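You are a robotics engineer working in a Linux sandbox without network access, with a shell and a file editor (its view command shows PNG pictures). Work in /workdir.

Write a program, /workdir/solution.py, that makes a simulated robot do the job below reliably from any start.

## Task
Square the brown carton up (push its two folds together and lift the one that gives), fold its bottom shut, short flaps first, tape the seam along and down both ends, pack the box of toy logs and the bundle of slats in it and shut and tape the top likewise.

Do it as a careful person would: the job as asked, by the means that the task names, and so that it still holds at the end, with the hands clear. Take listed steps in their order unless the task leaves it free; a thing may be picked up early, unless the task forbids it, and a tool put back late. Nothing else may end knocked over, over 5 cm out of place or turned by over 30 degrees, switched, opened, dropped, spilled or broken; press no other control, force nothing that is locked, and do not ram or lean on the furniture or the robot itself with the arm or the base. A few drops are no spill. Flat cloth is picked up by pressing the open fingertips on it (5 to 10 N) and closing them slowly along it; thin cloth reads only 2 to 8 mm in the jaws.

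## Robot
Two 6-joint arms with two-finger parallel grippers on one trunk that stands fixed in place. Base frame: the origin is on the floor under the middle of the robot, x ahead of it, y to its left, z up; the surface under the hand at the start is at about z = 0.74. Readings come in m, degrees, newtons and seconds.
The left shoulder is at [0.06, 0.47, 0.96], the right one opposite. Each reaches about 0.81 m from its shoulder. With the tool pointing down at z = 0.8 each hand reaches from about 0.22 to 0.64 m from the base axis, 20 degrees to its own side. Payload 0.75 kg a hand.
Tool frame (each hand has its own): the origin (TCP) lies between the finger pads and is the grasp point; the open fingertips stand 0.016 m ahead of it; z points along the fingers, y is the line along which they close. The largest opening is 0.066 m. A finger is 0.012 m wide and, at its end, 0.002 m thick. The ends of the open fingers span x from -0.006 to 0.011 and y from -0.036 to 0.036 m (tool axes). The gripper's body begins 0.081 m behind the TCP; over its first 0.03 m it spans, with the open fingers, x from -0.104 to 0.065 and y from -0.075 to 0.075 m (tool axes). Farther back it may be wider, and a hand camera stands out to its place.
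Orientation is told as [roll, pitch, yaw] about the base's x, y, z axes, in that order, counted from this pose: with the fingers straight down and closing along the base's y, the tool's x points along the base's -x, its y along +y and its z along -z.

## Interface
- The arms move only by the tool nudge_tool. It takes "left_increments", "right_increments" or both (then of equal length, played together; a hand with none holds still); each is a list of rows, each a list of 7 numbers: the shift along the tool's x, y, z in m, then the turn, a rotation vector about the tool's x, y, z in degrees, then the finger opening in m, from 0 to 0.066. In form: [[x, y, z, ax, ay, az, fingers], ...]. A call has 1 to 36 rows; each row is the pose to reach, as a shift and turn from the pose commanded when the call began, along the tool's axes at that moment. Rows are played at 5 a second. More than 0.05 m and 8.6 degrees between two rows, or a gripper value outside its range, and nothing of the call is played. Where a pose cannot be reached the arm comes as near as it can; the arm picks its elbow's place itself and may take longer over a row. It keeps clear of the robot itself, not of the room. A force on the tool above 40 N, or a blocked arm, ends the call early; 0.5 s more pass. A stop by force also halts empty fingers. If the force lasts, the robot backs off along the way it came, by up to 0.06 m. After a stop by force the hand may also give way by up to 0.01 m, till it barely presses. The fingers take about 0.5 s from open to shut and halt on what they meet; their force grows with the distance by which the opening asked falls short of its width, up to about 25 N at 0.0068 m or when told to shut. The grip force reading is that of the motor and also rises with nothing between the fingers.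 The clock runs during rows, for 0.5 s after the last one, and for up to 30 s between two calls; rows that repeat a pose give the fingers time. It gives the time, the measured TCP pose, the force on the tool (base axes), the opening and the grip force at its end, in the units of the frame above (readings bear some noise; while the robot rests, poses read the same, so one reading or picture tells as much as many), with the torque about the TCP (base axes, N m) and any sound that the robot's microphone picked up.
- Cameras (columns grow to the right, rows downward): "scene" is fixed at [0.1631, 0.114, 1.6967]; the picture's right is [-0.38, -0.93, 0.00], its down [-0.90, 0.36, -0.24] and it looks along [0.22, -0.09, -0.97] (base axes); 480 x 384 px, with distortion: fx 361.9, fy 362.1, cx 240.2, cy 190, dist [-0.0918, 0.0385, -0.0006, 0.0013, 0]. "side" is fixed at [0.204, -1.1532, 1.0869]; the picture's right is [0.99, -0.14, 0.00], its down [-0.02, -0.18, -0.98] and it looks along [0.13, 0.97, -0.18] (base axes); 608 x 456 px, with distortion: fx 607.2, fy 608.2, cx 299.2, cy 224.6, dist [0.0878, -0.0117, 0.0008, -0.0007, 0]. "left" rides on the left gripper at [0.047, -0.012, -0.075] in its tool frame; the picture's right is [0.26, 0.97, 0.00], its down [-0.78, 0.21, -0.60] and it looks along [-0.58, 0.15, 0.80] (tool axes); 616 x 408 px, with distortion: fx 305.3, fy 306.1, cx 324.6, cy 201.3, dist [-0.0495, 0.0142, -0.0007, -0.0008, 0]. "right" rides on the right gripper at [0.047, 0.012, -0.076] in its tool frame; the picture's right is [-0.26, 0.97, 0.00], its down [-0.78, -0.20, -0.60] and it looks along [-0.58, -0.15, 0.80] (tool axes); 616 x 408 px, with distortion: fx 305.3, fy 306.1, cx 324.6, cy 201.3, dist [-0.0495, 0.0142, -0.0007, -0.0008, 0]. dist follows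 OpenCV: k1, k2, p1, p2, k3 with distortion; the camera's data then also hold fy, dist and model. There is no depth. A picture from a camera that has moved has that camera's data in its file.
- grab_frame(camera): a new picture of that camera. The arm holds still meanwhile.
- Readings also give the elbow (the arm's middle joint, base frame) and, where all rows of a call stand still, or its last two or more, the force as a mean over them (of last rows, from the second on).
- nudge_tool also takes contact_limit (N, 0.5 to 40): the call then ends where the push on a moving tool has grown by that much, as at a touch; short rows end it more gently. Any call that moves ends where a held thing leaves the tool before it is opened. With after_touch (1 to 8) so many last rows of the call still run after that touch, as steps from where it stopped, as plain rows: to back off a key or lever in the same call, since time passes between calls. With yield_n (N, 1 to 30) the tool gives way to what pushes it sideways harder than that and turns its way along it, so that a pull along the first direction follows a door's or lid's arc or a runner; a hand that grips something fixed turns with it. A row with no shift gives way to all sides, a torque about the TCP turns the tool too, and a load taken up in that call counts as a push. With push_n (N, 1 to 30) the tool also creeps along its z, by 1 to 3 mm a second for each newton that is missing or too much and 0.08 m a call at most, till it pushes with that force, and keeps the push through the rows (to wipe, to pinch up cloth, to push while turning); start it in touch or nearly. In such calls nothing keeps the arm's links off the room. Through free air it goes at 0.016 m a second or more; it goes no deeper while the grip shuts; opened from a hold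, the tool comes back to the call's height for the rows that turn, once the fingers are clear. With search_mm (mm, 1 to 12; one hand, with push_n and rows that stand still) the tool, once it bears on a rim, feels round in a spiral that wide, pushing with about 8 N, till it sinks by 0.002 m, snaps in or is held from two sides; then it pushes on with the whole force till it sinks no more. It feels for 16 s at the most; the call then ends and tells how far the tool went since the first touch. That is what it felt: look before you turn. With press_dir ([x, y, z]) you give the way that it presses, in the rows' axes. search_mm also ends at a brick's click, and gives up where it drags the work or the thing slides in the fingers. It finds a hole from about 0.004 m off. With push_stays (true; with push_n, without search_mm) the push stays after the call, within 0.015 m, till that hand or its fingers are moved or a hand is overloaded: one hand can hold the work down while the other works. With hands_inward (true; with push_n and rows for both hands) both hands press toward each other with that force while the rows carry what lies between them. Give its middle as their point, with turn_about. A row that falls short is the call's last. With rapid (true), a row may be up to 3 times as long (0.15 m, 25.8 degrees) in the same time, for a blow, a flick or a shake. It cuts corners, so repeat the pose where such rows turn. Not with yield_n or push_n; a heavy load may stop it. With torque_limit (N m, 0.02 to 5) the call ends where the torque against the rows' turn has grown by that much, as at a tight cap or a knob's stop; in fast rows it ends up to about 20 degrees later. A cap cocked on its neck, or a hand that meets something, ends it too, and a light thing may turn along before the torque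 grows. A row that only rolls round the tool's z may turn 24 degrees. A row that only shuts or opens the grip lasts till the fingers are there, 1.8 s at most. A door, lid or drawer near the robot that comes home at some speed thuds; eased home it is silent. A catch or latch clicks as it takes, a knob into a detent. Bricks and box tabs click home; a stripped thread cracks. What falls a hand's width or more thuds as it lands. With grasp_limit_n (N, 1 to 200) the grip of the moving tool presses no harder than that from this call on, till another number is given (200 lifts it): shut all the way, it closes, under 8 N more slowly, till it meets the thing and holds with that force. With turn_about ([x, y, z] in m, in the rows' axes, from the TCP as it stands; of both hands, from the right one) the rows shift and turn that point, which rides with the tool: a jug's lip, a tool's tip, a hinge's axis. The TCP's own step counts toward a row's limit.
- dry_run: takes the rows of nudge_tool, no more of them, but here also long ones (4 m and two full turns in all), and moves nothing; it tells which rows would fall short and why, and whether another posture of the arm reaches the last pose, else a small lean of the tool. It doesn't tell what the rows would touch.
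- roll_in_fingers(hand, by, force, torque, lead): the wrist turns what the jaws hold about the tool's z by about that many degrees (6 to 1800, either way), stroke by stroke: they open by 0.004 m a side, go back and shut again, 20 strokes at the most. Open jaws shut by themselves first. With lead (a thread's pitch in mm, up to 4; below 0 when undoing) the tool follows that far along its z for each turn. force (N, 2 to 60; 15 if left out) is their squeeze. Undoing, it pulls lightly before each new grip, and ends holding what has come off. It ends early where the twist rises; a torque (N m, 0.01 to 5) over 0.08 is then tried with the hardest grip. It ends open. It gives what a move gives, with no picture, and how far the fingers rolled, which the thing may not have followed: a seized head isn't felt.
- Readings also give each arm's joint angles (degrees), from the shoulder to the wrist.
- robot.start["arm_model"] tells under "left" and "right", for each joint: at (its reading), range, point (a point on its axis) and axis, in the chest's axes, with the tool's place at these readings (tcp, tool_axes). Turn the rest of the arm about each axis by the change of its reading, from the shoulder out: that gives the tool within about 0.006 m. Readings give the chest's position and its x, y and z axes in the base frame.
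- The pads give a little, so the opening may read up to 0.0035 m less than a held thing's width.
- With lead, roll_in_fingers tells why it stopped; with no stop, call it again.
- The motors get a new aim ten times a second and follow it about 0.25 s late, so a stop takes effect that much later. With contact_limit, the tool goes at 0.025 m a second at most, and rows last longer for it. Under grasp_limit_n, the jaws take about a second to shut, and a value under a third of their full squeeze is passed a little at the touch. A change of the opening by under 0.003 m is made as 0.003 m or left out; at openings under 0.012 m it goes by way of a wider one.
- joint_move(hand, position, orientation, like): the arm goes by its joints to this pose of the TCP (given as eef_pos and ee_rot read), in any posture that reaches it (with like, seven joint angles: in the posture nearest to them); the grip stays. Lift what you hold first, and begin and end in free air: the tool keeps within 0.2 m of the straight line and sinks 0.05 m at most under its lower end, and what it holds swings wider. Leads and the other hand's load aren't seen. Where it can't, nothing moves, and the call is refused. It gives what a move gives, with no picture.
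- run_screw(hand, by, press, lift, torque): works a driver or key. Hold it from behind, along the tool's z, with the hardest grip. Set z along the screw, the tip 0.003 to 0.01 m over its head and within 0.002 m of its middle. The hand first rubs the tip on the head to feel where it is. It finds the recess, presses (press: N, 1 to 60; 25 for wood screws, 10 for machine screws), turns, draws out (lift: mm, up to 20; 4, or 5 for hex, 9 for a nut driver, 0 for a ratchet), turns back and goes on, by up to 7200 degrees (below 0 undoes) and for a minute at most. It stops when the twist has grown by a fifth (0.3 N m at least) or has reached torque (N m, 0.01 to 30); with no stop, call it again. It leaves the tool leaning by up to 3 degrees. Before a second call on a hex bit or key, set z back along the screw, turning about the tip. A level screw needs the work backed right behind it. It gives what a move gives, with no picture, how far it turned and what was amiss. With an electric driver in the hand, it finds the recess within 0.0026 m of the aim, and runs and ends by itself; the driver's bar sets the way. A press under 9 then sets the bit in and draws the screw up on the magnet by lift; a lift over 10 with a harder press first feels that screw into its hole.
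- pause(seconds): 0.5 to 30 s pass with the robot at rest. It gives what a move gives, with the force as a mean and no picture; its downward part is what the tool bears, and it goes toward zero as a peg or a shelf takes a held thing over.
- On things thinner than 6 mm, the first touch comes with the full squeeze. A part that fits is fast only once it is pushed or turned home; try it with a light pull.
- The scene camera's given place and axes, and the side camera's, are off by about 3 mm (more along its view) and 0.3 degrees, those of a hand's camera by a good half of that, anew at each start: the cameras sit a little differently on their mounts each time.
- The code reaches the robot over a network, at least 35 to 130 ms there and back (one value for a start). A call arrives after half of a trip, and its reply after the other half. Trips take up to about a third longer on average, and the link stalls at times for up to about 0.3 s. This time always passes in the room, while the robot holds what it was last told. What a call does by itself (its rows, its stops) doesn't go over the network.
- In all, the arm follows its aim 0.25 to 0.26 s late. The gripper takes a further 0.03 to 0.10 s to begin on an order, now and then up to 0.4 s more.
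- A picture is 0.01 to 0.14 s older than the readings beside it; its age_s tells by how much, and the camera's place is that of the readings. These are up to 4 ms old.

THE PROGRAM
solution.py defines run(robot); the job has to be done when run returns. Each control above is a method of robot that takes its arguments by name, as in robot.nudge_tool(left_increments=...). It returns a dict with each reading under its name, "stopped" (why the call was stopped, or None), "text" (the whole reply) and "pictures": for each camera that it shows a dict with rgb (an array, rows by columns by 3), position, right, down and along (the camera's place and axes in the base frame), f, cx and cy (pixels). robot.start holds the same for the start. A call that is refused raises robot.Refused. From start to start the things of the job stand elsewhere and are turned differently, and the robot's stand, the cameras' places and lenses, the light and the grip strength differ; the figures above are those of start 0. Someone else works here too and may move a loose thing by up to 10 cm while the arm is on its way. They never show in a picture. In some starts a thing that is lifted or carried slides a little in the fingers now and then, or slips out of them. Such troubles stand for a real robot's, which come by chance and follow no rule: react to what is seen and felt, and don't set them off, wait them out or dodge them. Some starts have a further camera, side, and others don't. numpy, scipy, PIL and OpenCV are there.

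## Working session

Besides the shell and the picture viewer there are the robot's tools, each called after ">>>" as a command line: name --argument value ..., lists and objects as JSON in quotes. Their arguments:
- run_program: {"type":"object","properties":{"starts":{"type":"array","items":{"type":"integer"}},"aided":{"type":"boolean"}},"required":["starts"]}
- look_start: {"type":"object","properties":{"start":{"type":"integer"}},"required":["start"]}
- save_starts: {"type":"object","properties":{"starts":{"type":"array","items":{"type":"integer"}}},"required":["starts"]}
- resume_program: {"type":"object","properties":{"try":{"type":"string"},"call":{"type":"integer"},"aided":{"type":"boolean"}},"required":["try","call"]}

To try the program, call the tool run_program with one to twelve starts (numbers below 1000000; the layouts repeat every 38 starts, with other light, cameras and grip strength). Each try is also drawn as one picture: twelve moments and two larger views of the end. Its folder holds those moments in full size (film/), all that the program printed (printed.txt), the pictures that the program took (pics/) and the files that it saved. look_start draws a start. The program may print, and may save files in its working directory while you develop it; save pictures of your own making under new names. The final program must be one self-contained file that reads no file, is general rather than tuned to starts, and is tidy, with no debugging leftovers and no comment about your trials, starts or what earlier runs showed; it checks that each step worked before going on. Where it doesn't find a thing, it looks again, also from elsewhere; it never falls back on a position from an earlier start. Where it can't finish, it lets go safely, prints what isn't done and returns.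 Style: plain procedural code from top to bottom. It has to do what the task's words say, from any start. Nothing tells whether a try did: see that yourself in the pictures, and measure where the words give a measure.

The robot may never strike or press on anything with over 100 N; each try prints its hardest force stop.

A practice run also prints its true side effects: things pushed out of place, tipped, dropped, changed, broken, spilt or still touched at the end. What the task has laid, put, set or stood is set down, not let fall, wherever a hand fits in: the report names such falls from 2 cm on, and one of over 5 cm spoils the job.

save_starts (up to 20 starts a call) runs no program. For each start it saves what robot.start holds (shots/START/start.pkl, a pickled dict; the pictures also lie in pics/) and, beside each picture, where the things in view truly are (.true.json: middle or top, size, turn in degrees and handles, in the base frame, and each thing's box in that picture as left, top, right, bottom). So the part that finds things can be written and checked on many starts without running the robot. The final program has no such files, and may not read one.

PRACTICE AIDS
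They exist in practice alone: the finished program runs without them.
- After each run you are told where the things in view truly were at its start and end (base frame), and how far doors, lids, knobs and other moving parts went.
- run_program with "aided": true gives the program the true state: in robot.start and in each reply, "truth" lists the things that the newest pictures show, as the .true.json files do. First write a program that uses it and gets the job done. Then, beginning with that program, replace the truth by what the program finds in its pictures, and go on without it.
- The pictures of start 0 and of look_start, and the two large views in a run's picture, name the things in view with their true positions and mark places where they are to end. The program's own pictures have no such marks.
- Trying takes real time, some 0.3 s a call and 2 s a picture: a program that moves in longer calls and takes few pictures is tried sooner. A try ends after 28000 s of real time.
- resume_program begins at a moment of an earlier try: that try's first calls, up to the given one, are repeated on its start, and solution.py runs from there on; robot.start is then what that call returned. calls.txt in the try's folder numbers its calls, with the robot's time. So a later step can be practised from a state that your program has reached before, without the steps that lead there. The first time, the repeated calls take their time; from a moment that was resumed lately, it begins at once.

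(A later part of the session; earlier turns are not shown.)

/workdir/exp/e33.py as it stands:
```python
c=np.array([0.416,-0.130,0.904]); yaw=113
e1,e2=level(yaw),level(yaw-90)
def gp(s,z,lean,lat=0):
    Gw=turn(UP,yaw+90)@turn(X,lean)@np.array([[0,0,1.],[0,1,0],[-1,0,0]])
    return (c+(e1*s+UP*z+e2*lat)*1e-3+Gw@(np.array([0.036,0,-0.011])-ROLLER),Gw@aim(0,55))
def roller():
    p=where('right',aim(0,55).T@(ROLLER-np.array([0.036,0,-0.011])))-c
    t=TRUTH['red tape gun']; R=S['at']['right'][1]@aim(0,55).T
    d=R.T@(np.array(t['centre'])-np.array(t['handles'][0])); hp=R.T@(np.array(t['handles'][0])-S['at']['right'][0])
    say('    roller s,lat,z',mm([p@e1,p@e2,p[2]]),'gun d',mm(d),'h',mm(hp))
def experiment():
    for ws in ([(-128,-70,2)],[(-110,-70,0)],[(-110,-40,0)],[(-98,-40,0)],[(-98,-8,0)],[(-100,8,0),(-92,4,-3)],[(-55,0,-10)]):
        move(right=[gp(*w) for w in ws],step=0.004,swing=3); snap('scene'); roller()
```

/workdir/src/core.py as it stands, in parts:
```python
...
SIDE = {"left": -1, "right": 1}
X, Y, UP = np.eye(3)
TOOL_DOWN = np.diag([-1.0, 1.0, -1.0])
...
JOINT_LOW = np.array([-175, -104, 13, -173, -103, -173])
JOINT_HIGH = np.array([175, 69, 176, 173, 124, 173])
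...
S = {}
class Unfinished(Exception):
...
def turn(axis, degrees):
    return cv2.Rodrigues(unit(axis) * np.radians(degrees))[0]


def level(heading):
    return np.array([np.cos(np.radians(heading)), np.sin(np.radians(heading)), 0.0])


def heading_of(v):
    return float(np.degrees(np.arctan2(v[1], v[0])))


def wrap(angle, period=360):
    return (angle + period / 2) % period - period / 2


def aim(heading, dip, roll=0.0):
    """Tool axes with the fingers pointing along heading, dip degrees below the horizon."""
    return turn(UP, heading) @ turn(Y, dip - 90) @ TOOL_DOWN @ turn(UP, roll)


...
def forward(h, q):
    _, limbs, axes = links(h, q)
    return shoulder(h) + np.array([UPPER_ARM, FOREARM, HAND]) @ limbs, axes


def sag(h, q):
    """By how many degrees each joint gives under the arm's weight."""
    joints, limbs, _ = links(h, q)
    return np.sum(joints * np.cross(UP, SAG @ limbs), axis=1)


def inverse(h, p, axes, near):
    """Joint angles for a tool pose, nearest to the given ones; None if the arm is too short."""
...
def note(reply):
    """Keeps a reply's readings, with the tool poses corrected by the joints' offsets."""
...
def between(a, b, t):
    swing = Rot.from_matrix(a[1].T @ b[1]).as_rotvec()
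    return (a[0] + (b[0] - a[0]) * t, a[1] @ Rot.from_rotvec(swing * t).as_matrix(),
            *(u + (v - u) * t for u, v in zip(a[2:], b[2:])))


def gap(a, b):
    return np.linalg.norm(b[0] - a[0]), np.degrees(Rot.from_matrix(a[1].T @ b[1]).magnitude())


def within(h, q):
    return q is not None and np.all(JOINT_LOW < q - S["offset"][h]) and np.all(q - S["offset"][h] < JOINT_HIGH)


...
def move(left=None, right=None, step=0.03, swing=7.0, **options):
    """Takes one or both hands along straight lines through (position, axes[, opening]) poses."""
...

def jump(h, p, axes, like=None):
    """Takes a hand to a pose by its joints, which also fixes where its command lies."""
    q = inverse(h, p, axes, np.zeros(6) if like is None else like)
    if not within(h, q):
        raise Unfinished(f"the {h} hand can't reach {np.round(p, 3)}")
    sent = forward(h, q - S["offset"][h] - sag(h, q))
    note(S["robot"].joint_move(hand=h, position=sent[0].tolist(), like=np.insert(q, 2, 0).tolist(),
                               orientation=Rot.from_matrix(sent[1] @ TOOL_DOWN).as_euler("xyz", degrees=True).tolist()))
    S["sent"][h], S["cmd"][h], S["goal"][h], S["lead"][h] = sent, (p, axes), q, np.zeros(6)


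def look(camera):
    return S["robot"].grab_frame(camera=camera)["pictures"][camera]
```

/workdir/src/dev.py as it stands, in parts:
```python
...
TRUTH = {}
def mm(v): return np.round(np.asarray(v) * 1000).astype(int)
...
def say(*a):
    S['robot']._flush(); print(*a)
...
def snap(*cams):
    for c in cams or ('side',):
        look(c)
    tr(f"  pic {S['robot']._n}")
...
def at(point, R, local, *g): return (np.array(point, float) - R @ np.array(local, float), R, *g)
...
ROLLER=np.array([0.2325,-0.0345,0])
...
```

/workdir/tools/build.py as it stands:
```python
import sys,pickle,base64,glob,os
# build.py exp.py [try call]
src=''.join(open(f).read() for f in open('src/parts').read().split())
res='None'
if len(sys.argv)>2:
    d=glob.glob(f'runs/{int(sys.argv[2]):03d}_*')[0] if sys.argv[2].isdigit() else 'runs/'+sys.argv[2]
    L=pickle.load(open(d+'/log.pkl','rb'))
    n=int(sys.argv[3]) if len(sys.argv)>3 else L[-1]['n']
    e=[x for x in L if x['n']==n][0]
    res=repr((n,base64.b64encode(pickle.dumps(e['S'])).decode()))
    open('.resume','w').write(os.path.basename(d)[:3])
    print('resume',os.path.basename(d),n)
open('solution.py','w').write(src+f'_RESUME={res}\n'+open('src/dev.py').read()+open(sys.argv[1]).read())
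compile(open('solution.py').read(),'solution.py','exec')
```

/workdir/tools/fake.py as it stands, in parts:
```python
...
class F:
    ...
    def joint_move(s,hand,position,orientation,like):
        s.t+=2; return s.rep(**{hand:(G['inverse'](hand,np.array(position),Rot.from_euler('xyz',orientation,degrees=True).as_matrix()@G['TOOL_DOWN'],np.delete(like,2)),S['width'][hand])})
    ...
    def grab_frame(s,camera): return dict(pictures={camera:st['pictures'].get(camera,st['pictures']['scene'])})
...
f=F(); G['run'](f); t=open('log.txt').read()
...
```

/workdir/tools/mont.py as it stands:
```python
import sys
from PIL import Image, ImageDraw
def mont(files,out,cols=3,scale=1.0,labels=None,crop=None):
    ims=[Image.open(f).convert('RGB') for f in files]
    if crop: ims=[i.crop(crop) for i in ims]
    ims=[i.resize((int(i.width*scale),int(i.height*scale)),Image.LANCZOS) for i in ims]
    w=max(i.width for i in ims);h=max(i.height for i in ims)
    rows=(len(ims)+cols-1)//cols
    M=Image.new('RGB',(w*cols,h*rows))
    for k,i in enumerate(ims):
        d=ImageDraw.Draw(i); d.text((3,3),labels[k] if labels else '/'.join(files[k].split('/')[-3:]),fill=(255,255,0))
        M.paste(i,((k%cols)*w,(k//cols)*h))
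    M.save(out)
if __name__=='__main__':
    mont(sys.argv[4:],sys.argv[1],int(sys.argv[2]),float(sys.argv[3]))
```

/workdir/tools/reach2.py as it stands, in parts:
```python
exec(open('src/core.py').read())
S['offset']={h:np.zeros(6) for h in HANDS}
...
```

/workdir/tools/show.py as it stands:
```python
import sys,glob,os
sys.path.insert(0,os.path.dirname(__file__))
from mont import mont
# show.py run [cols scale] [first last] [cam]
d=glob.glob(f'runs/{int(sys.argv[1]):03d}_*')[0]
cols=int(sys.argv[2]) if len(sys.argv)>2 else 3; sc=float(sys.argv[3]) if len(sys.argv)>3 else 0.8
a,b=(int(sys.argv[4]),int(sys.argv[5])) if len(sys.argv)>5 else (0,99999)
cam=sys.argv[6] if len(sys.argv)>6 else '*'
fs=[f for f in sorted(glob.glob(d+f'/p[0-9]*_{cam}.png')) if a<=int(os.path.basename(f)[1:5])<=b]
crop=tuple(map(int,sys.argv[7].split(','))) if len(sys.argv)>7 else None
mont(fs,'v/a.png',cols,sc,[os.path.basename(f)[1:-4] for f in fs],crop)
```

View /workdir/v/a.png

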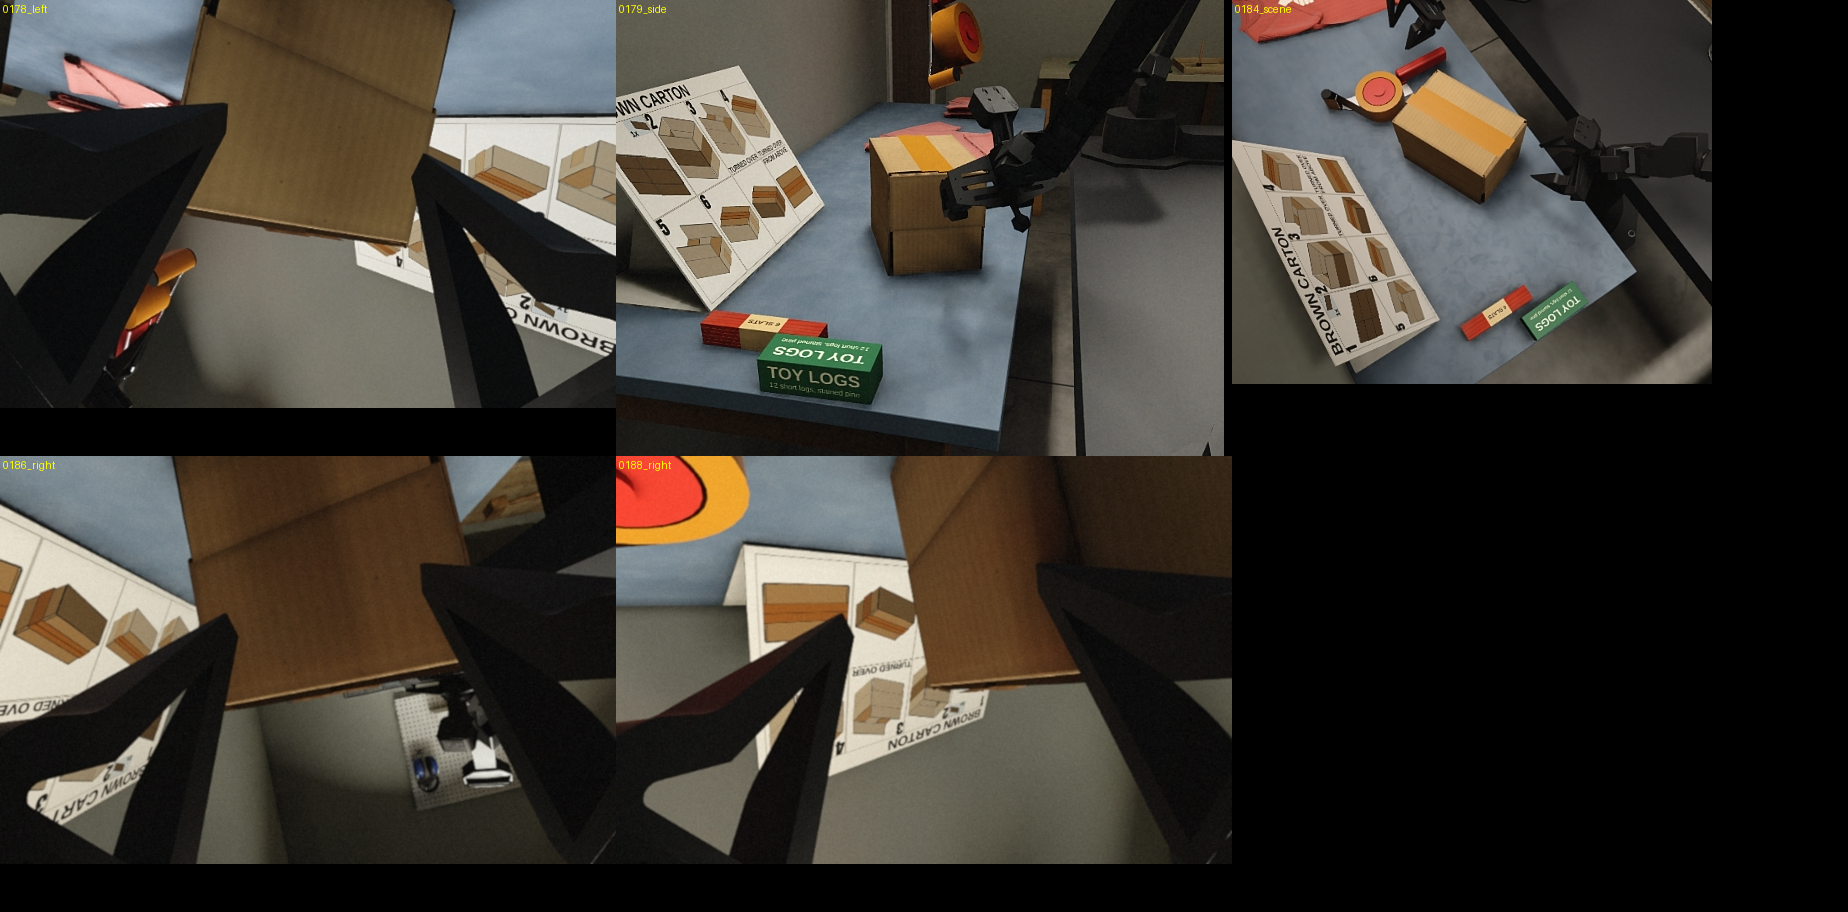

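```bash
cd /workdir; python3 - <<'E'
s=open('exp/e29.py').read()
s=s[:s.index("def experiment")]+'''def experiment():
    for ws in ([(-128,-70,2)],[(-110,-70,0)],[(-110,-40,0)],[(-98,-40,0)],[(-98,-8,0)],[(-100,8,0),(-92,4,-3)],[(-55,0,-10)]):
        move(right=[gp(*w) for w in ws],step=0.004,swing=3); snap('scene'); roller()
'''
open('exp/e33.py','w').write(s)
E
python3 tools/build.py exp/e33.py 34 133 && python3 tools/fake.py
```

```text
resume 034_start2 133
fake time 13 ok
right [  26.  -10.  108.  -17.   12. -170.] [  30.   -4.  118.    7.   26. -155.]
```

>>> resume_program --try "034_start2" --call 133 --aided true

```text
start 2: the program ran to its end; ended at 188 s after 14 calls; force stops 0; side effects: order carton back bottom is still touched; order carton front bottom is still touched; tape gun is still touched; tape gun does not stay where it was left; picture: runs/038_start2/film.png
truly, at the start (base frame, m): brown carton middle [0.437, -0.01, 0.742], turned -90.0 degrees; box of toy logs middle [0.446, 0.238, 0.761], turned 2.0 degrees; brown carton inside top [0.397, -0.01, 0.813], turned -90.0 degrees; bundle of slats middle [0.542, 0.18, 0.755], turned 0.0 degrees; brown carton front bottom flap middle [0.356, -0.01, 0.742], turned to 0.0 degrees (shut 90.0, open 0.0); brown carton left bottom flap middle [0.36, 0.025, 0.748], turned to 0.0 degrees (shut 90.0, open 0.0); brown carton back bottom flap middle [0.356, -0.15, 0.751], turned to 0.0 degrees (shut 90.0, open 0.0); brown carton left wall middle [0.437, 0.025, 0.748], turned to 2.0 degrees (shut 90.0, open 0.0); brown carton back wall middle [0.437, -0.15, 0.751], turned to 178.0 degrees (shut 90.0, open 0.0); brown carton left top flap middle [0.514, 0.025, 0.748],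 turned to 0.0 degrees (shut 90.0, open 0.0); brown carton front top flap middle [0.518, -0.01, 0.742], turned to 0.0 degrees (shut 90.0, open 0.0); brown carton back top flap middle [0.518, -0.15, 0.751], turned to 0.0 degrees (shut 90.0, open 0.0); red tape gun middle [0.456, -0.364, 0.769], turned 0.0 degrees; carton leaflet middle [0.741, -0.08, 0.873], turned -90.0 degrees
truly, at the end (base frame, m): brown carton middle [0.348, -0.156, 0.856], turned -67.0 degrees; box of toy logs middle [0.446, 0.238, 0.761], turned 2.0 degrees; brown carton inside top [0.414, -0.127, 0.896], turned -67.0 degrees; bundle of slats middle [0.542, 0.18, 0.755], turned 0.0 degrees; brown carton left bottom flap middle [0.386, -0.065, 0.898], turned to 90.0 degrees (shut 90.0, open 0.0); brown carton front bottom flap middle [0.381, -0.142, 0.902], turned to 90.3 degrees (shut 90.0, open 0.0); brown carton back bottom flap middle [0.45, -0.118, 0.902], turned to 90.1 degrees (shut 90.0, open 0.0); brown carton left wall middle [0.373, -0.032, 0.856], turned to 87.7 degrees (shut 90.0, open 0.0); red tape gun middle [0.482, -0.27, 1.032], turned -77.0 degrees; brown carton back wall middle [0.482, -0.104, 0.856], turned to 92.3 degrees (shut 90.0, open 0.0); brown carton right bottom flap middle [0.444, -0.195, 0.898], turned to 90.0 degrees (shut 90.0, open 0.0); brown carton left top flap middle [0.373, -0.032, 0.779], turned to -0.0 degrees (shut 90.0, open 0.0); brown carton back top flap middle [0.48, -0.105, 0.775], turned to 3.6 degrees (shut 90.0, open 0.0); brown carton front top flap middle [0.348, -0.156, 0.775], turned to 0.3 degrees (shut 90.0, open 0.0); brown carton right wall middle [0.457, -0.228, 0.856], turned to 87.7 degrees (shut 90.0, open 0.0); brown carton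 right top flap middle [0.457, -0.228, 0.779], turned to -0.0 degrees (shut 90.0, open 0.0)
truly, parts that move: brown carton front bottom flap turns from 90 (shut) to 0 (open) degrees: 0 at the start, 0 to 90.3 on the way, 90.3 at the end; brown carton left bottom flap turns from 90 (shut) to 0 (open) degrees: 0 at the start, 0 to 90 on the way, 90 at the end; brown carton back bottom flap turns from 90 (shut) to 0 (open) degrees: 0 at the start, 0 to 90.1 on the way, 90.1 at the end; brown carton left wall turns from 90 (shut) to 0 (open) degrees: 2 at the start, 2 to 87.7 on the way, 87.7 at the end; brown carton back wall turns from 90 (shut) to 0 (open) degrees: 178 at the start, 92.3 to 178 on the way, 92.3 at the end; brown carton left top flap turns from 90 (shut) to 0 (open) degrees: 0 at the start, 0 to 0 on the way, -0 at the end; brown carton front top flap turns from 90 (shut) to 0 (open) degrees: 0 at the start, 0 to 0.3 on the way, 0.3 at the end; brown carton back top flap turns from 90 (shut) to 0 (open) degrees: 0 at the start, 0 to 3.8 on the way, 3.6 at the end
```

```bash
cd /workdir; cat runs/038_start2/log.txt | sed 's/ lt=-0//; s/ rt=-0//; s/ | G.*//'
```

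```text
#134 t177 | r [487 -270 1027] e[0 -1 -5] a0.8 F[0 2 1] w21.6
  pic 135 lb=90 fb=90 bb=90 rb=90 bt=4 ft=0 lw=88 | C[ 348 -156  856] y-67 t90
    roller s,lat,z [-128   -3  -74] gun d [94 18  0] h [-40  -5   6]
#136 t178 | r [483 -263 1024] e[1 -5 -7] a1.6 F[-1 -3 -2] w21.8
  pic 137 lb=90 fb=90 bb=90 rb=90 bt=4 ft=0 lw=88 | C[ 348 -156  856] y-67 t90
    roller s,lat,z [-119   -5  -77] gun d [93 20  0] h [-39  -5   6]
#138 t180 | r [484 -262 1050] e[1 -3 -11] a2.0 F[2 -2 -12] w21.8
  pic 139 lb=90 fb=90 bb=90 rb=90 bt=4 ft=0 lw=88 | C[ 348 -156  856] y-67 t90
    roller s,lat,z [-118   -5  -51] gun d [93 20 -1] h [-39  -6   7]
#140 t182 | r [480 -254 1051] e[3 -6 -9] a2.4 F[-4 -7 -6] w22.0
  pic 141 lb=90 fb=90 bb=90 rb=90 bt=4 ft=0 lw=88 | C[ 348 -156  856] y-67 t90
    roller s,lat,z [-112   -4  -50] gun d [92 24 -1] h [-39  -8   7]
#142 t184 | r [480 -251 1081] e[2 -3 -11] a3.0 F[2 -2 -12] w22.0
  pic 143 lb=90 fb=90 bb=90 rb=90 bt=4 ft=0 lw=88 | C[ 348 -156  856] y-67 t90
    roller s,lat,z [-110   -5  -20] gun d [92 24 -3] h [-39  -8   8]
#144 t186 | r [484 -256 1094] e[4 -5 -9] a2.4 F[11 3 0] w22.3
  pic 145 lb=90 fb=90 bb=90 rb=90 bt=4 ft=0 lw=88 | C[ 348 -156  856] y-67 t90
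    roller s,lat,z [-105   -2   -6] gun d [92 27 -3] h [-38  -9   7]
#146 t188 | r [479 -248 1086] e[5 -9 -6] a4.3 F[4 -3 2] w24.7 heard: rip
  pic 147 lb=90 fb=90 bb=90 rb=90 bt=4 ft=0 lw=88 | C[ 348 -156  856] y-67 t90
    roller s,lat,z [-80  -1 -10] gun d [88 38 -1] h [-36 -12   7]
```

```bash
cd /workdir; python3 - <<'E'
import cv2,numpy as np
def crop(f,x0,y0,x1,y1,W=600,g=1.0):
    a=cv2.imread(f)[y0:y1,x0:x1]; a=np.clip((a/255.)**(1/g)*255,0,255).astype(np.uint8)
    return cv2.resize(a,(W,400),interpolation=cv2.INTER_CUBIC)
r=[crop('runs/037_start2/p0186_right.png',300,190,480,280,g=1.8),crop('runs/037_start2/p0188_right.png',290,190,440,270,g=1.8),crop('runs/037_start2/p0178_left.png',270,190,420,280,g=1.8),
crop('runs/036_start2/p0174_scene.png',150,60,240,120),crop('runs/036_start2/p0174_scene.png',230,110,320,170),crop('runs/037_start2/p0179_side.png',250,120,385,210)]
cv2.imwrite('v/a.png',np.vstack([np.hstack(r[:3]),np.hstack(r[3:])]))
E
cat runs/020_start2/log.txt | tail -32 | cut -c1-150
```

```text
#52 t65 | r [426 -314 934] e[-1 3 -1] a0.5 F[2 0 0] w22.0
  pic 53 Bb=0 Fb=0.1 Lb=0 Bt=0 Ft=0.1 Lt=0 Bw=178 Lw=2 | carton [0.437, -0.01, 0.742] y-90.0 t0 | pe gun [0.435, -0.202, 0.904] y91.0 t90 
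   gun: handle [-7  2 22] pitch -7.9 yaw -3.2 roller [434 -99 797]
#54 t68 | r [426 -157 1048] e[-1 0 -1] a0.2 F[-9 -7 -9] w22.0
  pic 55 Bb=0 Fb=0.1 Lb=0 Bt=0 Ft=0.1 Lt=0 Bw=178 Lw=2 | carton [0.437, -0.01, 0.742] y-90.0 t0 | pe gun [0.436, -0.098, 0.949] y90.0 t90 
   gun: handle [-7  4 21] pitch -8.0 yaw -3.8 roller [ 436 -101  800]
#56 t70 | l [439 47 767] e[2 -3 12] a0.9 F[-9 11 11] w66.1
#57 t72 | r [432 -145 1025] e[5 -7 3] a1.2 F[-1 -7 3] w22.1
  pic 58 Bb=0 Fb=0.1 Lb=0 Bt=0 Ft=0.2 Lt=0 Bw=178 Lw=2 | carton [0.442, -0.015, 0.742] y-90.0 t0 | pe gun [0.444, -0.087, 0.926] y86.0 t89 
   gun: handle [-7  4 21] pitch -7.7 yaw -4.2 roller [446 -91 777]
#59 t74 | r [432 -142 1013] e[5 -4 3] a0.9 F[6 -3 14] w22.3
  pic 60 Bb=0 Fb=0.1 Lb=0 Bt=0 Ft=0.2 Lt=0 Bw=178 Lw=2 | carton [0.442, -0.015, 0.742] y-90.0 t0 | pe gun [0.444, -0.084, 0.914] y86.0 t89 
   gun: handle [-7  4 20] pitch -7.7 yaw -5.0 roller [446 -89 766]
#61 t75 | r [433 -141 1013] e[7 -3 9] a1.3 F[6 -3 15] w22.3
  pic 62 Bb=0 Fb=0.1 Lb=0 Bt=0 Ft=0.2 Lt=0 Bw=178 Lw=2 | carton [0.442, -0.015, 0.742] y-90.0 t0 | pe gun [0.445, -0.084, 0.914] y87.0 t89 
   gun: handle [-6  3 20] pitch -8.1 yaw -5.4 roller [447 -89 766]
#63 t76 | r [428 -155 1010] e[1 3 6] a1.1 F[11 7 3] w22.0
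  pic 64 Bb=0 Fb=0.1 Lb=0 Bt=0 Ft=0.2 Lt=0 Bw=178 Lw=2 | carton [0.442, -0.015, 0.742] y-90.0 t0 | pe gun [0.441, -0.093, 0.914] y85.0 t88 
   gun: handle [-6  4 20] pitch -6.3 yaw -2.8 roller [447 -90 765]
#65 t78 | r [427 -186 1009] e[0 2 5] a1.0 F[10 6 0] w21.8
  pic 66 Bb=0 Fb=0.1 Lb=0 Bt=0 Ft=0.2 Lt=0 Bw=178 Lw=2 | carton [0.442, -0.015, 0.742] y-90.0 t0 | pe gun [0.439, -0.122, 0.914] y86.0 t88 
   gun: handle [-6  4 21] pitch -6.7 yaw -2.1 roller [ 443 -117  765]
#67 t80 | r [427 -225 1008] e[0 4 5] a0.9 F[10 6 1] w21.8
  pic 68 Bb=0 Fb=0.1 Lb=0 Bt=0 Ft=0.1 Lt=0 Bw=178 Lw=2 | carton [0.442, -0.015, 0.742] y-90.0 t0 | pe gun [0.44, -0.161, 0.914] y86.0 t89 
   gun: handle [-7  4 20] pitch -6.7 yaw -2.0 roller [ 444 -156  765]
#69 t82 | r [428 -255 1008] e[1 3 4] a0.8 F[10 5 2] w21.8
  pic 70 Bb=0 Fb=0.1 Lb=0 Bt=0 Ft=0.1 Lt=0 Bw=178 Lw=2 | carton [0.442, -0.015, 0.742] y-90.0 t0 | pe gun [0.44, -0.191, 0.914] y86.0 t89 
   gun: handle [-7  5 20] pitch -6.6 yaw -1.9 roller [ 444 -186  765]
#71 t84 | r [427 -269 1023] e[0 0 -4] a0.7 F[0  1 -10] w21.8
  pic 72 Bb=0 Fb=0.1 Lb=0 Bt=0 Ft=0.1 Lt=0 Bw=178 Lw=2 | carton [0.442, -0.015, 0.742] y-90.0 t0 | pe gun [0.438, -0.206, 0.927] y88.0 t89 
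   gun: handle [-6  5 19] pitch -6.5 yaw -1.9 roller [ 440 -204  779]
  pic 74 Bb=0 Fb=0.1 Lb=0 Bt=0 Ft=0.1 Lt=0 Bw=178 Lw=2 | carton [0.442, -0.015, 0.742] y-90.0 t0 | pe gun [0.438, -0.207, 0.928] y88.0 t89 
```

View /workdir/v/a.png

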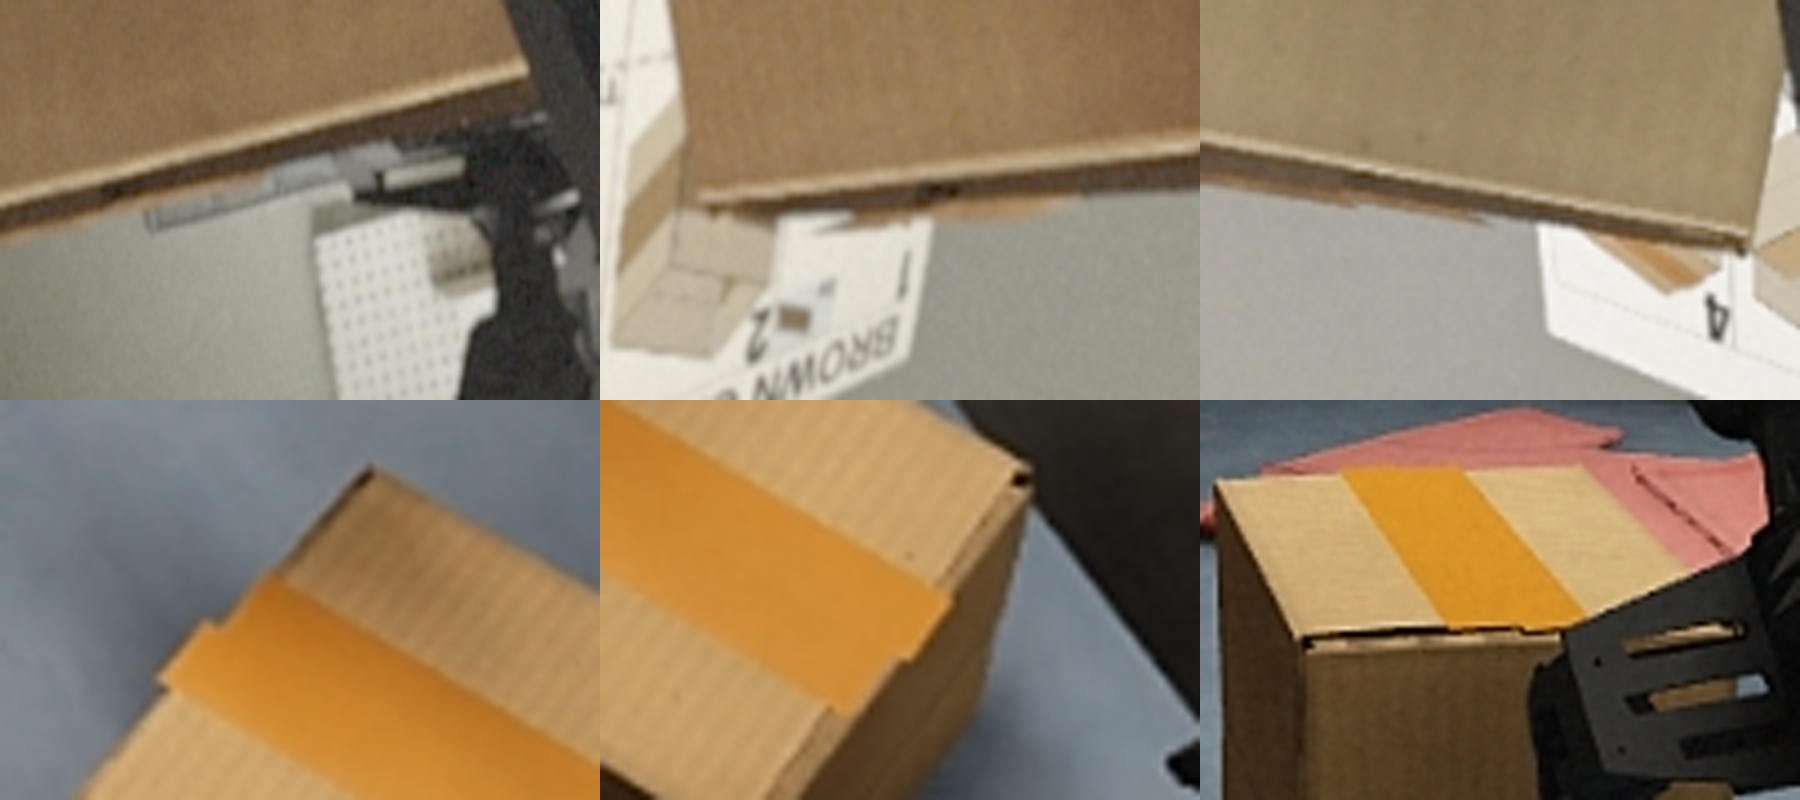

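```bash
cd /workdir; python3 - <<'E'
s=open('src/core.py').read()
old=s[s.index("def jump("):s.index("def look(")]
new='''def follow(h, q, poses):
    """The joint angles along a path begun in posture q, or None where it leaves the arm's range."""
    way, last = [q], poses[0]
    for pose in poses[1:]:
        d, a = gap(last, pose)
        n = int(max(d / 0.02, a / 6)) + 1
        for i in range(n):
            way.append(inverse(h, *between(last[:2], pose[:2], (i + 1) / n), way[-1]))
            if not within(h, way[-1]):
                return None
        last = pose
    return np.array(way)


def posture(h, poses):
    """The joint angles at the first pose from which the arm gets through the others best, or None."""
    q = inverse(h, *poses[0][:2], np.zeros(6))
    best = None
    if q is not None:
        for start in (q, wrap(q * [1, 1, 1, 1, -1, 1] + [0, 0, 0, 180, 0, 180])):
            way = follow(h, start, poses) if within(h, start) else None
            if way is not None:
                room = min((way - JOINT_LOW)[:, 3:].min(), (JOINT_HIGH - way)[:, 3:].min(), 25)
                cost = np.abs(start - S["goal"][h]).max() - 8 * room
                if best is None or cost < best[0]:
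                    best = (cost, start)
    return best and best[1]


def jump(h, *poses):
    """Takes a hand by its joints to the first pose, in a posture that suits the ones to follow."""
    p, axes = poses[0][:2]
    q = posture(h, poses)
    if q is None:
        raise Unfinished(f"the {h} hand can't reach {np.round(p, 3)} and go on from there")
    sent = forward(h, q - S["offset"][h] - sag(h, q))
    note(S["robot"].joint_move(hand=h, position=sent[0].tolist(), like=np.insert(q, 2, 0).tolist(),
                               orientation=Rot.from_matrix(sent[1] @ TOOL_DOWN).as_euler("xyz", degrees=True).tolist()))
    S["sent"][h], S["cmd"][h], S["goal"][h], S["lead"][h] = sent, (p, axes), q, np.zeros(6)


'''
open('src/core.py','w').write(s.replace(old,new))
s=open('src/dev.py').read()
s+='''
GRIP=aim(0,55,180); GRIP_AT=np.array([0.036,0,-0.011])
def gp(s,z,lean,lat=0):
    Gw=turn(UP,yaw+90)@turn(X,lean)@np.array([[0,0,1.],[0,1,0],[-1,0,0]])
    return (c+(level(yaw)*s+UP*z+level(yaw-90)*lat)*1e-3+Gw@(GRIP_AT-ROLLER),Gw@GRIP)
def roller():
    t=TRUTH['red tape gun']; R=S['at']['right'][1]@GRIP.T; hp=np.array(t['handles'][0])
    d=R.T@(np.array(t['centre'])-hp); pry=heading_of(d)-10.8; piv=np.degrees(np.arctan2(d[2],d[0]))
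    G=R@turn(UP,pry)@turn(Y,-piv); f=lambda p:mm([(p-c)@level(yaw),(p-c)@level(yaw-90),(p-c)[2]])
    lean=np.degrees(np.arctan2(-G[:,0]@level(yaw),-G[2,0]))
    say('    roller',f(hp+G@ROLLER),'read',f(S['at']['right'][0]+R@(ROLLER-GRIP_AT)),'lean %.0f pry %.1f piv %.1f'%(lean,pry,piv),'h',mm(R.T@(hp-S['at']['right'][0])+GRIP_AT))
def truth():
    S['robot'].grab_frame(camera='scene')
'''
open('src/dev.py','w').write(s)
E
cat > exp/e34.py <<'E'
LOW=np.array([0.008,0,0.016])
c=np.array([0.417,-0.152,0.904]); yaw=114
e1,e2=level(yaw),level(yaw-90)
def hand(h,along,lat,z,w,dip=40):
    e=e1*-SIDE[h]
    return at(c+(e*along+e2*lat+UP*z)*1e-3,aim(heading_of(-e),dip),LOW,w/1000)
def experiment():
    move(left=(S['cmd']['left'][0]+UP*0.03+e1*0.02,None)); jump('left',hand('left',130,0,60,66),hand('left',60,0,0,66))
    move(left=[hand('left',60,0,30,66),hand('left',60,0,-18,66)],step=0.008)
    t=TRUTH['red tape gun']; hp=np.array(t['handles'][0]); gy=t['yaw']
    R=turn(UP,gy)@GRIP; p=hp+turn(UP,gy)@GRIP_AT
    move(right=(np.array([0.42,-0.40,1.0]),None))
    jump('right',(p+UP*0.2,R),(p,R)); move(right=[(p+UP*0.08,R),(p,R)],step=0.012); snap('right','scene')
    move(right=[(p,R,0.0)]*4)
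    move(right=(p+UP*0.10,R),step=0.012); snap('scene'); roller()
    move(right=(p+UP*0.30,R),step=0.02)
    jump('right',gp(-170,30,-20),gp(-140,-48,-60),gp(-120,10,0),gp(0,10,0)); snap('scene','right'); roller()
E
python3 tools/build.py exp/e34.py 37 184 && python3 tools/fake.py
```

```text
resume 037_start2 184
fake time 23 ok
left [ 56.  16.  79.  23. -15. -53.] [ 66.  38. 117.  61.  19. -31.]
right [  -6.  -22.  101. -148.   11. -155.] [ 17.  24. 142.  57.  50.  28.]
```

>>> resume_program --try "037_start2" --call 184 --aided true

```text
start 2: the program ran to its end; ended at 284 s after 15 calls; force stops 0; side effects: order carton back bottom is still touched; order carton front bottom is still touched; tape gun is still touched; picture: runs/039_start2/film.png
truly, at the start (base frame, m): brown carton middle [0.437, -0.01, 0.742], turned -90.0 degrees; box of toy logs middle [0.446, 0.238, 0.761], turned 2.0 degrees; brown carton inside top [0.397, -0.01, 0.813], turned -90.0 degrees; bundle of slats middle [0.542, 0.18, 0.755], turned 0.0 degrees; brown carton front bottom flap middle [0.356, -0.01, 0.742], turned to 0.0 degrees (shut 90.0, open 0.0); brown carton left bottom flap middle [0.36, 0.025, 0.748], turned to 0.0 degrees (shut 90.0, open 0.0); brown carton back bottom flap middle [0.356, -0.15, 0.751], turned to 0.0 degrees (shut 90.0, open 0.0); brown carton left wall middle [0.437, 0.025, 0.748], turned to 2.0 degrees (shut 90.0, open 0.0); brown carton back wall middle [0.437, -0.15, 0.751], turned to 178.0 degrees (shut 90.0, open 0.0); brown carton left top flap middle [0.514, 0.025, 0.748], turned to 0.0 degrees (shut 90.0, open 0.0); brown carton front top flap middle [0.518, -0.01, 0.742], turned to 0.0 degrees (shut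 90.0, open 0.0); brown carton back top flap middle [0.518, -0.15, 0.751], turned to 0.0 degrees (shut 90.0, open 0.0); red tape gun middle [0.456, -0.364, 0.769], turned 0.0 degrees; carton leaflet middle [0.741, -0.08, 0.873], turned -90.0 degrees
truly, at the end (base frame, m): brown carton middle [0.35, -0.179, 0.856], turned -66.0 degrees; box of toy logs middle [0.446, 0.238, 0.761], turned 2.0 degrees; brown carton inside top [0.416, -0.15, 0.896], turned -66.0 degrees; bundle of slats middle [0.542, 0.18, 0.755], turned 0.0 degrees; brown carton left bottom flap middle [0.387, -0.088, 0.898], turned to 89.9 degrees (shut 90.0, open 0.0); brown carton front bottom flap middle [0.383, -0.165, 0.902], turned to 90.2 degrees (shut 90.0, open 0.0); brown carton left wall middle [0.374, -0.055, 0.856], turned to 87.8 degrees (shut 90.0, open 0.0); brown carton back bottom flap middle [0.451, -0.14, 0.902], turned to 90.2 degrees (shut 90.0, open 0.0); red tape gun middle [0.541, -0.386, 1.037], turned 82.0 degrees; brown carton back wall middle [0.484, -0.126, 0.856], turned to 92.2 degrees (shut 90.0, open 0.0); brown carton right bottom flap middle [0.447, -0.217, 0.898], turned to 89.9 degrees (shut 90.0, open 0.0); brown carton left top flap middle [0.374, -0.055, 0.779], turned to -0.0 degrees (shut 90.0, open 0.0); brown carton front top flap middle [0.351, -0.179, 0.775], turned to 0.9 degrees (shut 90.0, open 0.0); brown carton back top flap middle [0.484, -0.125, 0.775], turned to -1.2 degrees (shut 90.0, open 0.0); carton leaflet middle [0.741, -0.08, 0.873], turned -90.0 degrees
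truly, parts that move: brown carton front bottom flap turns from 90 (shut) to 0 (open) degrees: 0 at the start, 0 to 90.2 on the way, 90.2 at the end; brown carton left bottom flap turns from 90 (shut) to 0 (open) degrees: 0 at the start, 0 to 89.9 on the way, 89.9 at the end; brown carton back bottom flap turns from 90 (shut) to 0 (open) degrees: 0 at the start, 0 to 90.2 on the way, 90.2 at the end; brown carton left wall turns from 90 (shut) to 0 (open) degrees: 2 at the start, 2 to 87.8 on the way, 87.8 at the end; brown carton back wall turns from 90 (shut) to 0 (open) degrees: 178 at the start, 92.2 to 178 on the way, 92.2 at the end; brown carton left top flap turns from 90 (shut) to 0 (open) degrees: 0 at the start, 0 to 0 on the way, -0 at the end; brown carton front top flap turns from 90 (shut) to 0 (open) degrees: 0 at the start, 0 to 1.1 on the way, 0.9 at the end; brown carton back top flap turns from 90 (shut) to 0 (open) degrees: 0 at the start, -1.4 to 0 on the way, -1.2 at the end
```

```bash
cd /workdir; cat > tools/lg.sh <<'E'
cat /workdir/runs/$(printf %03d $1)_*/log.txt | sed 's/ lt=-0//; s/ rt=-0//; s/ | G.*//; s/ lb=90//; s/ rb=90//; s/ fb=90//; s/ bb=90//; s/ lw=8[78]//; s/ t90//'
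E
chmod +x tools/lg.sh; tools/lg.sh 39; python3 tools/show.py 39 3 0.8
```

```text
#185 t259 | l [311 12 906] e[-1 0 -1] a0.4 F[2 -8 -5] w66.1
#186 t261 | l [359 -26 989] e[-3 1 8] a0.8 F[-6 8 0] w66.1
#187 t264 | l [391 -95 921] e[2 -4 19] a2.3 F[2 -2 11] w66.1
#188 t266 | r [421 -400 998] e[1 0 -2] a0.3 F[0 0 -6] w66.1
#189 t269 | r [411 -394 966] e[3 0 8] a1.0 F[1 2 5] w66.1
#190 t273 | r [409 -394 759] e[1 0 1] a0.2 F[-4 0 5] w66.1
  pic 192 ft=1 bt=-1 | C[ 350 -179  856] y-66
#193 t275 | r [411 -394 759] e[3 0 1] a0.5 F[-3 -1 5] w22.0
#194 t277 | r [405 -395 851] e[-3 -1 -7] a1.1 F[1 -1 -7] w21.8
  pic 195 ft=1 bt=-1 | C[ 350 -179  856] y-66
    roller [-323   54  -87] read [-329   56  -45] lean 58 pry 0.3 piv -13.1 h [ 2  3 10]
#196 t280 | r [406 -395 1050] e[-2 -1 -8] a1.5 F[2  0 -11] w21.8
#197 t284 | r [541 -395 1093] e[4 -2 -13] a1.9 F[10 -2 -2] w21.8
  pic 199 ft=1 bt=-1 | C[ 350 -179  856] y-66
    roller [-169   48   23] read [-173   -3   17] lean -20 pry -0.0 piv -14.2 h [ 2 -5  6]
```

View /workdir/v/a.png

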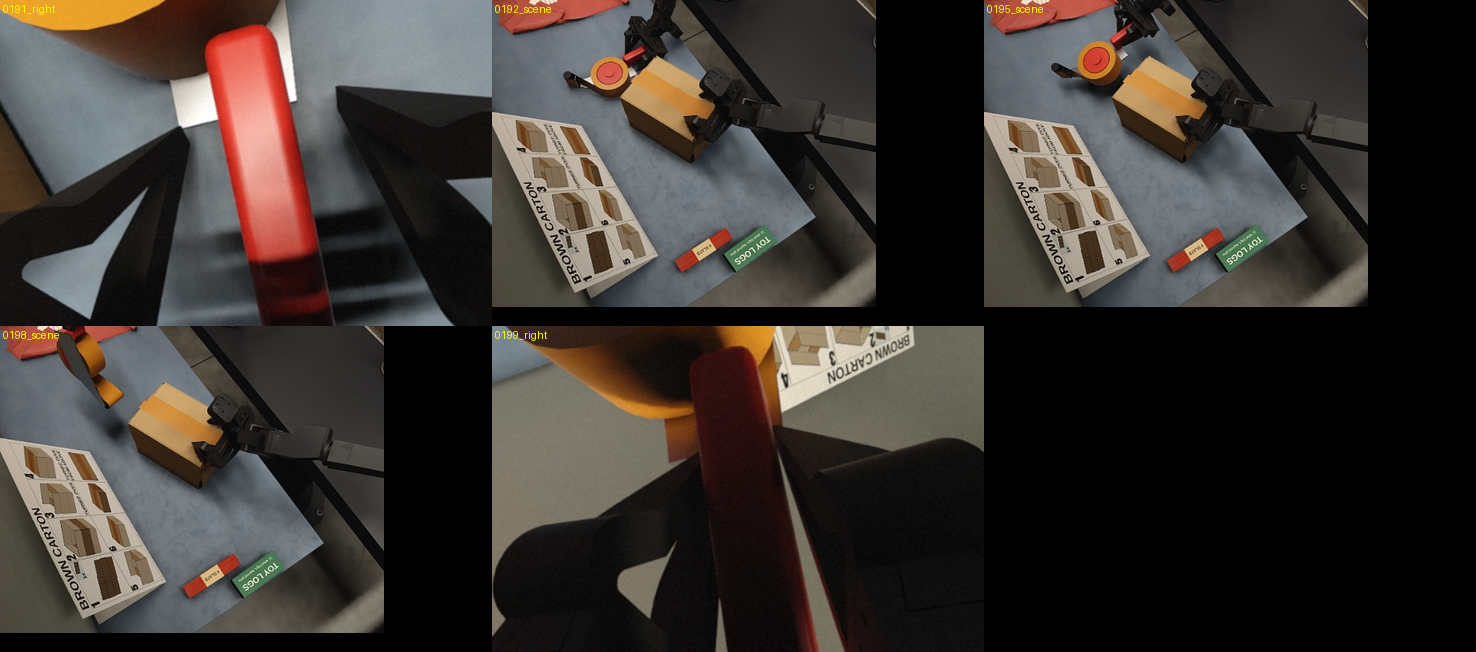

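```bash
cd /workdir; cat >> src/dev.py <<'E'
def regrip():
    global GRIP,GRIP_AT
    t=TRUTH['red tape gun']; p,Rt=S['at']['right']; R=Rt@GRIP.T; hp=np.array(t['handles'][0])
    d=R.T@(np.array(t['centre'])-hp); pry=heading_of(d)-10.8; piv=np.degrees(np.arctan2(d[2],d[0]))
    G=R@turn(UP,pry)@turn(Y,-piv); GRIP=G.T@Rt; GRIP_AT=G.T@(p-hp); S['gun']=(GRIP,GRIP_AT)
def start():
    global GRIP,GRIP_AT
    if 'gun' in S: GRIP,GRIP_AT=S['gun']
E
sed -i 's/^        experiment()$/        start(); experiment()/' src/dev.py
python3 - <<'E'
s=open('exp/e34.py').read()
s=s[:s.index("def experiment")]+'''def experiment():
    regrip()
    move(right=[gp(-160,20,-45),gp(-140,-55,-60)],step=0.015,swing=4); snap('scene'); roller()
    for ws in ([(-112,-55,-60)],[(-112,-20,-60)],[(-100,-20,-60)],[(-100,15,-55)],[(-95,14,-40),(-80,6,-25)],[(-40,0,-10)]):
        move(right=[gp(*w) for w in ws],step=0.004,swing=3); snap('scene'); roller()
'''
open('exp/e35.py','w').write(s)
E
python3 tools/build.py exp/e35.py 39 199 && python3 tools/fake.py
```

```text
resume 039_start2 199
fake time 24 ok
right [-21.  -6.  92.  14.  44. -57.] [ 24.  36. 101.  80.  76.   1.]
```

>>> resume_program --try "039_start2" --call 199 --aided true

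```text
start 2: the program ran to its end; ended at 309 s after 14 calls; force stops 0; side effects: order carton back bottom is still touched; order carton front bottom is still touched; tape gun is still touched; picture: runs/040_start2/film.png
truly, at the start (base frame, m): brown carton middle [0.437, -0.01, 0.742], turned -90.0 degrees; box of toy logs middle [0.446, 0.238, 0.761], turned 2.0 degrees; brown carton inside top [0.397, -0.01, 0.813], turned -90.0 degrees; bundle of slats middle [0.542, 0.18, 0.755], turned 0.0 degrees; brown carton front bottom flap middle [0.356, -0.01, 0.742], turned to 0.0 degrees (shut 90.0, open 0.0); brown carton left bottom flap middle [0.36, 0.025, 0.748], turned to 0.0 degrees (shut 90.0, open 0.0); brown carton back bottom flap middle [0.356, -0.15, 0.751], turned to 0.0 degrees (shut 90.0, open 0.0); brown carton left wall middle [0.437, 0.025, 0.748], turned to 2.0 degrees (shut 90.0, open 0.0); brown carton back wall middle [0.437, -0.15, 0.751], turned to 178.0 degrees (shut 90.0, open 0.0); brown carton left top flap middle [0.514, 0.025, 0.748], turned to 0.0 degrees (shut 90.0, open 0.0); brown carton front top flap middle [0.518, -0.01, 0.742], turned to 0.0 degrees (shut 90.0, open 0.0); brown carton back top flap middle [0.518, -0.15, 0.751], turned to 0.0 degrees (shut 90.0, open 0.0); red tape gun middle [0.456, -0.364, 0.769], turned 0.0 degrees; carton leaflet middle [0.741, -0.08, 0.873], turned -90.0 degrees
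truly, at the end (base frame, m): brown carton middle [0.339, -0.146, 0.856], turned -63.0 degrees; box of toy logs middle [0.446, 0.238, 0.761], turned 2.0 degrees; brown carton inside top [0.403, -0.113, 0.896], turned -63.0 degrees; bundle of slats middle [0.542, 0.18, 0.755], turned 0.0 degrees; brown carton front bottom flap middle [0.371, -0.13, 0.902], turned to 90.2 degrees (shut 90.0, open 0.0); brown carton back bottom flap middle [0.438, -0.102, 0.902], turned to 90.2 degrees (shut 90.0, open 0.0); brown carton left bottom flap middle [0.371, -0.053, 0.898], turned to 89.9 degrees (shut 90.0, open 0.0); red tape gun middle [0.471, -0.274, 1.026], turned 180.0 degrees; brown carton right bottom flap middle [0.438, -0.178, 0.898], turned to 89.9 degrees (shut 90.0, open 0.0); brown carton back wall middle [0.469, -0.085, 0.856], turned to 92.2 degrees (shut 90.0, open 0.0); brown carton left wall middle [0.356, -0.02, 0.856], turned to 87.8 degrees (shut 90.0, open 0.0); brown carton right wall middle [0.453, -0.211, 0.856], turned to 87.8 degrees (shut 90.0, open 0.0); brown carton front top flap middle [0.34, -0.146, 0.775], turned to 0.8 degrees (shut 90.0, open 0.0); brown carton left top flap middle [0.356, -0.02, 0.779], turned to -0.0 degrees (shut 90.0, open 0.0); brown carton back top flap middle [0.47, -0.085, 0.775], turned to -1.0 degrees (shut 90.0, open 0.0); carton leaflet middle [0.741, -0.08, 0.873], turned -90.0 degrees
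truly, parts that move: brown carton front bottom flap turns from 90 (shut) to 0 (open) degrees: 0 at the start, 0 to 90.2 on the way, 90.2 at the end; brown carton left bottom flap turns from 90 (shut) to 0 (open) degrees: 0 at the start, 0 to 89.9 on the way, 89.9 at the end; brown carton back bottom flap turns from 90 (shut) to 0 (open) degrees: 0 at the start, 0 to 90.2 on the way, 90.2 at the end; brown carton left wall turns from 90 (shut) to 0 (open) degrees: 2 at the start, 2 to 87.8 on the way, 87.8 at the end; brown carton back wall turns from 90 (shut) to 0 (open) degrees: 178 at the start, 92.2 to 178 on the way, 92.2 at the end; brown carton left top flap turns from 90 (shut) to 0 (open) degrees: 0 at the start, 0 to 0 on the way, -0 at the end; brown carton front top flap turns from 90 (shut) to 0 (open) degrees: 0 at the start, 0 to 1.1 on the way, 0.8 at the end; brown carton back top flap turns from 90 (shut) to 0 (open) degrees: 0 at the start, -1.4 to 0 on the way, -1 at the end
```

```bash
cd /workdir; tools/lg.sh 40
```

```text
#200 t288 | r [556 -451 908] e[-2 -1 -4] a0.9 F[-9 3 -2] w21.8
  pic 201 ft=1 bt=-1 | C[ 350 -179  856] y-66
    roller [-141   -7  -63] read [-141   -5  -61] lean -59 pry 0.1 piv 0.8 h [1 1 0]
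#202 t290 | r [547 -433 905] e[0 -9 -7] a1.2 F[12 -9 -8] w21.8
  pic 203 ft=1 bt=-1 | C[ 350 -179  856] y-66
    roller [-122   -5  -70] read [-121   -3  -66] lean -58 pry 0.8 piv 0.5 h [1 1 0]
#204 t293 | r [547 -431 940] e[0 -8 -7] a1.5 F[2 -4 -10] w22.0 heard: rip
  pic 205 ft=1 bt=-1 | C[ 351 -179  856] y-66
    roller [-122   -5  -38] read [-121   -2  -32] lean -57 pry 1.3 piv 0.9 h [1 0 0]
#206 t294 | r [542 -422 940] e[0 -9 -7] a1.4 F[13 -8 -8] w22.0
  pic 207 ft=1 bt=-1 | C[ 348 -170  856] y-65
    roller [-111   -4  -40] read [-110   -2  -32] lean -57 pry 2.0 piv 0.5 h [2 0 0]
#208 t297 | r [541 -414 990] e[1 -7 -9] a1.3 F[2 -5 -10] w22.0 heard: rip, rip
  pic 209 ft=1 bt=-1 | C[ 348 -170  856] y-65
    roller [-111   -3   -4] read [-109   -1    2] lean -52 pry 1.5 piv 0.6 h [1 0 0]
#210 t304 | r [508 -339 1061] e[3 -9 -9] a2.1 F[9 -4 -4] w22.7
  pic 211 ft=1 bt=-1 | C[ 348 -170  856] y-65
    roller [-108   -6  -15] read [-95  -3  -7] lean -19 pry 4.4 piv 0.8 h [ 1 -3  0]
#212 t309 | r [475 -260 1081] e[5 -8 -8] a2.9 F[3 -5 -12] w23.0 heard: rip, rip
  pic 213 ft=1 bt=-1 | C[ 339 -146  856] y-63
    roller [-80  -4 -17] read [-58  -1 -11] lean -1 pry 6.6 piv 0.8 h [ 1 -5  0]
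```

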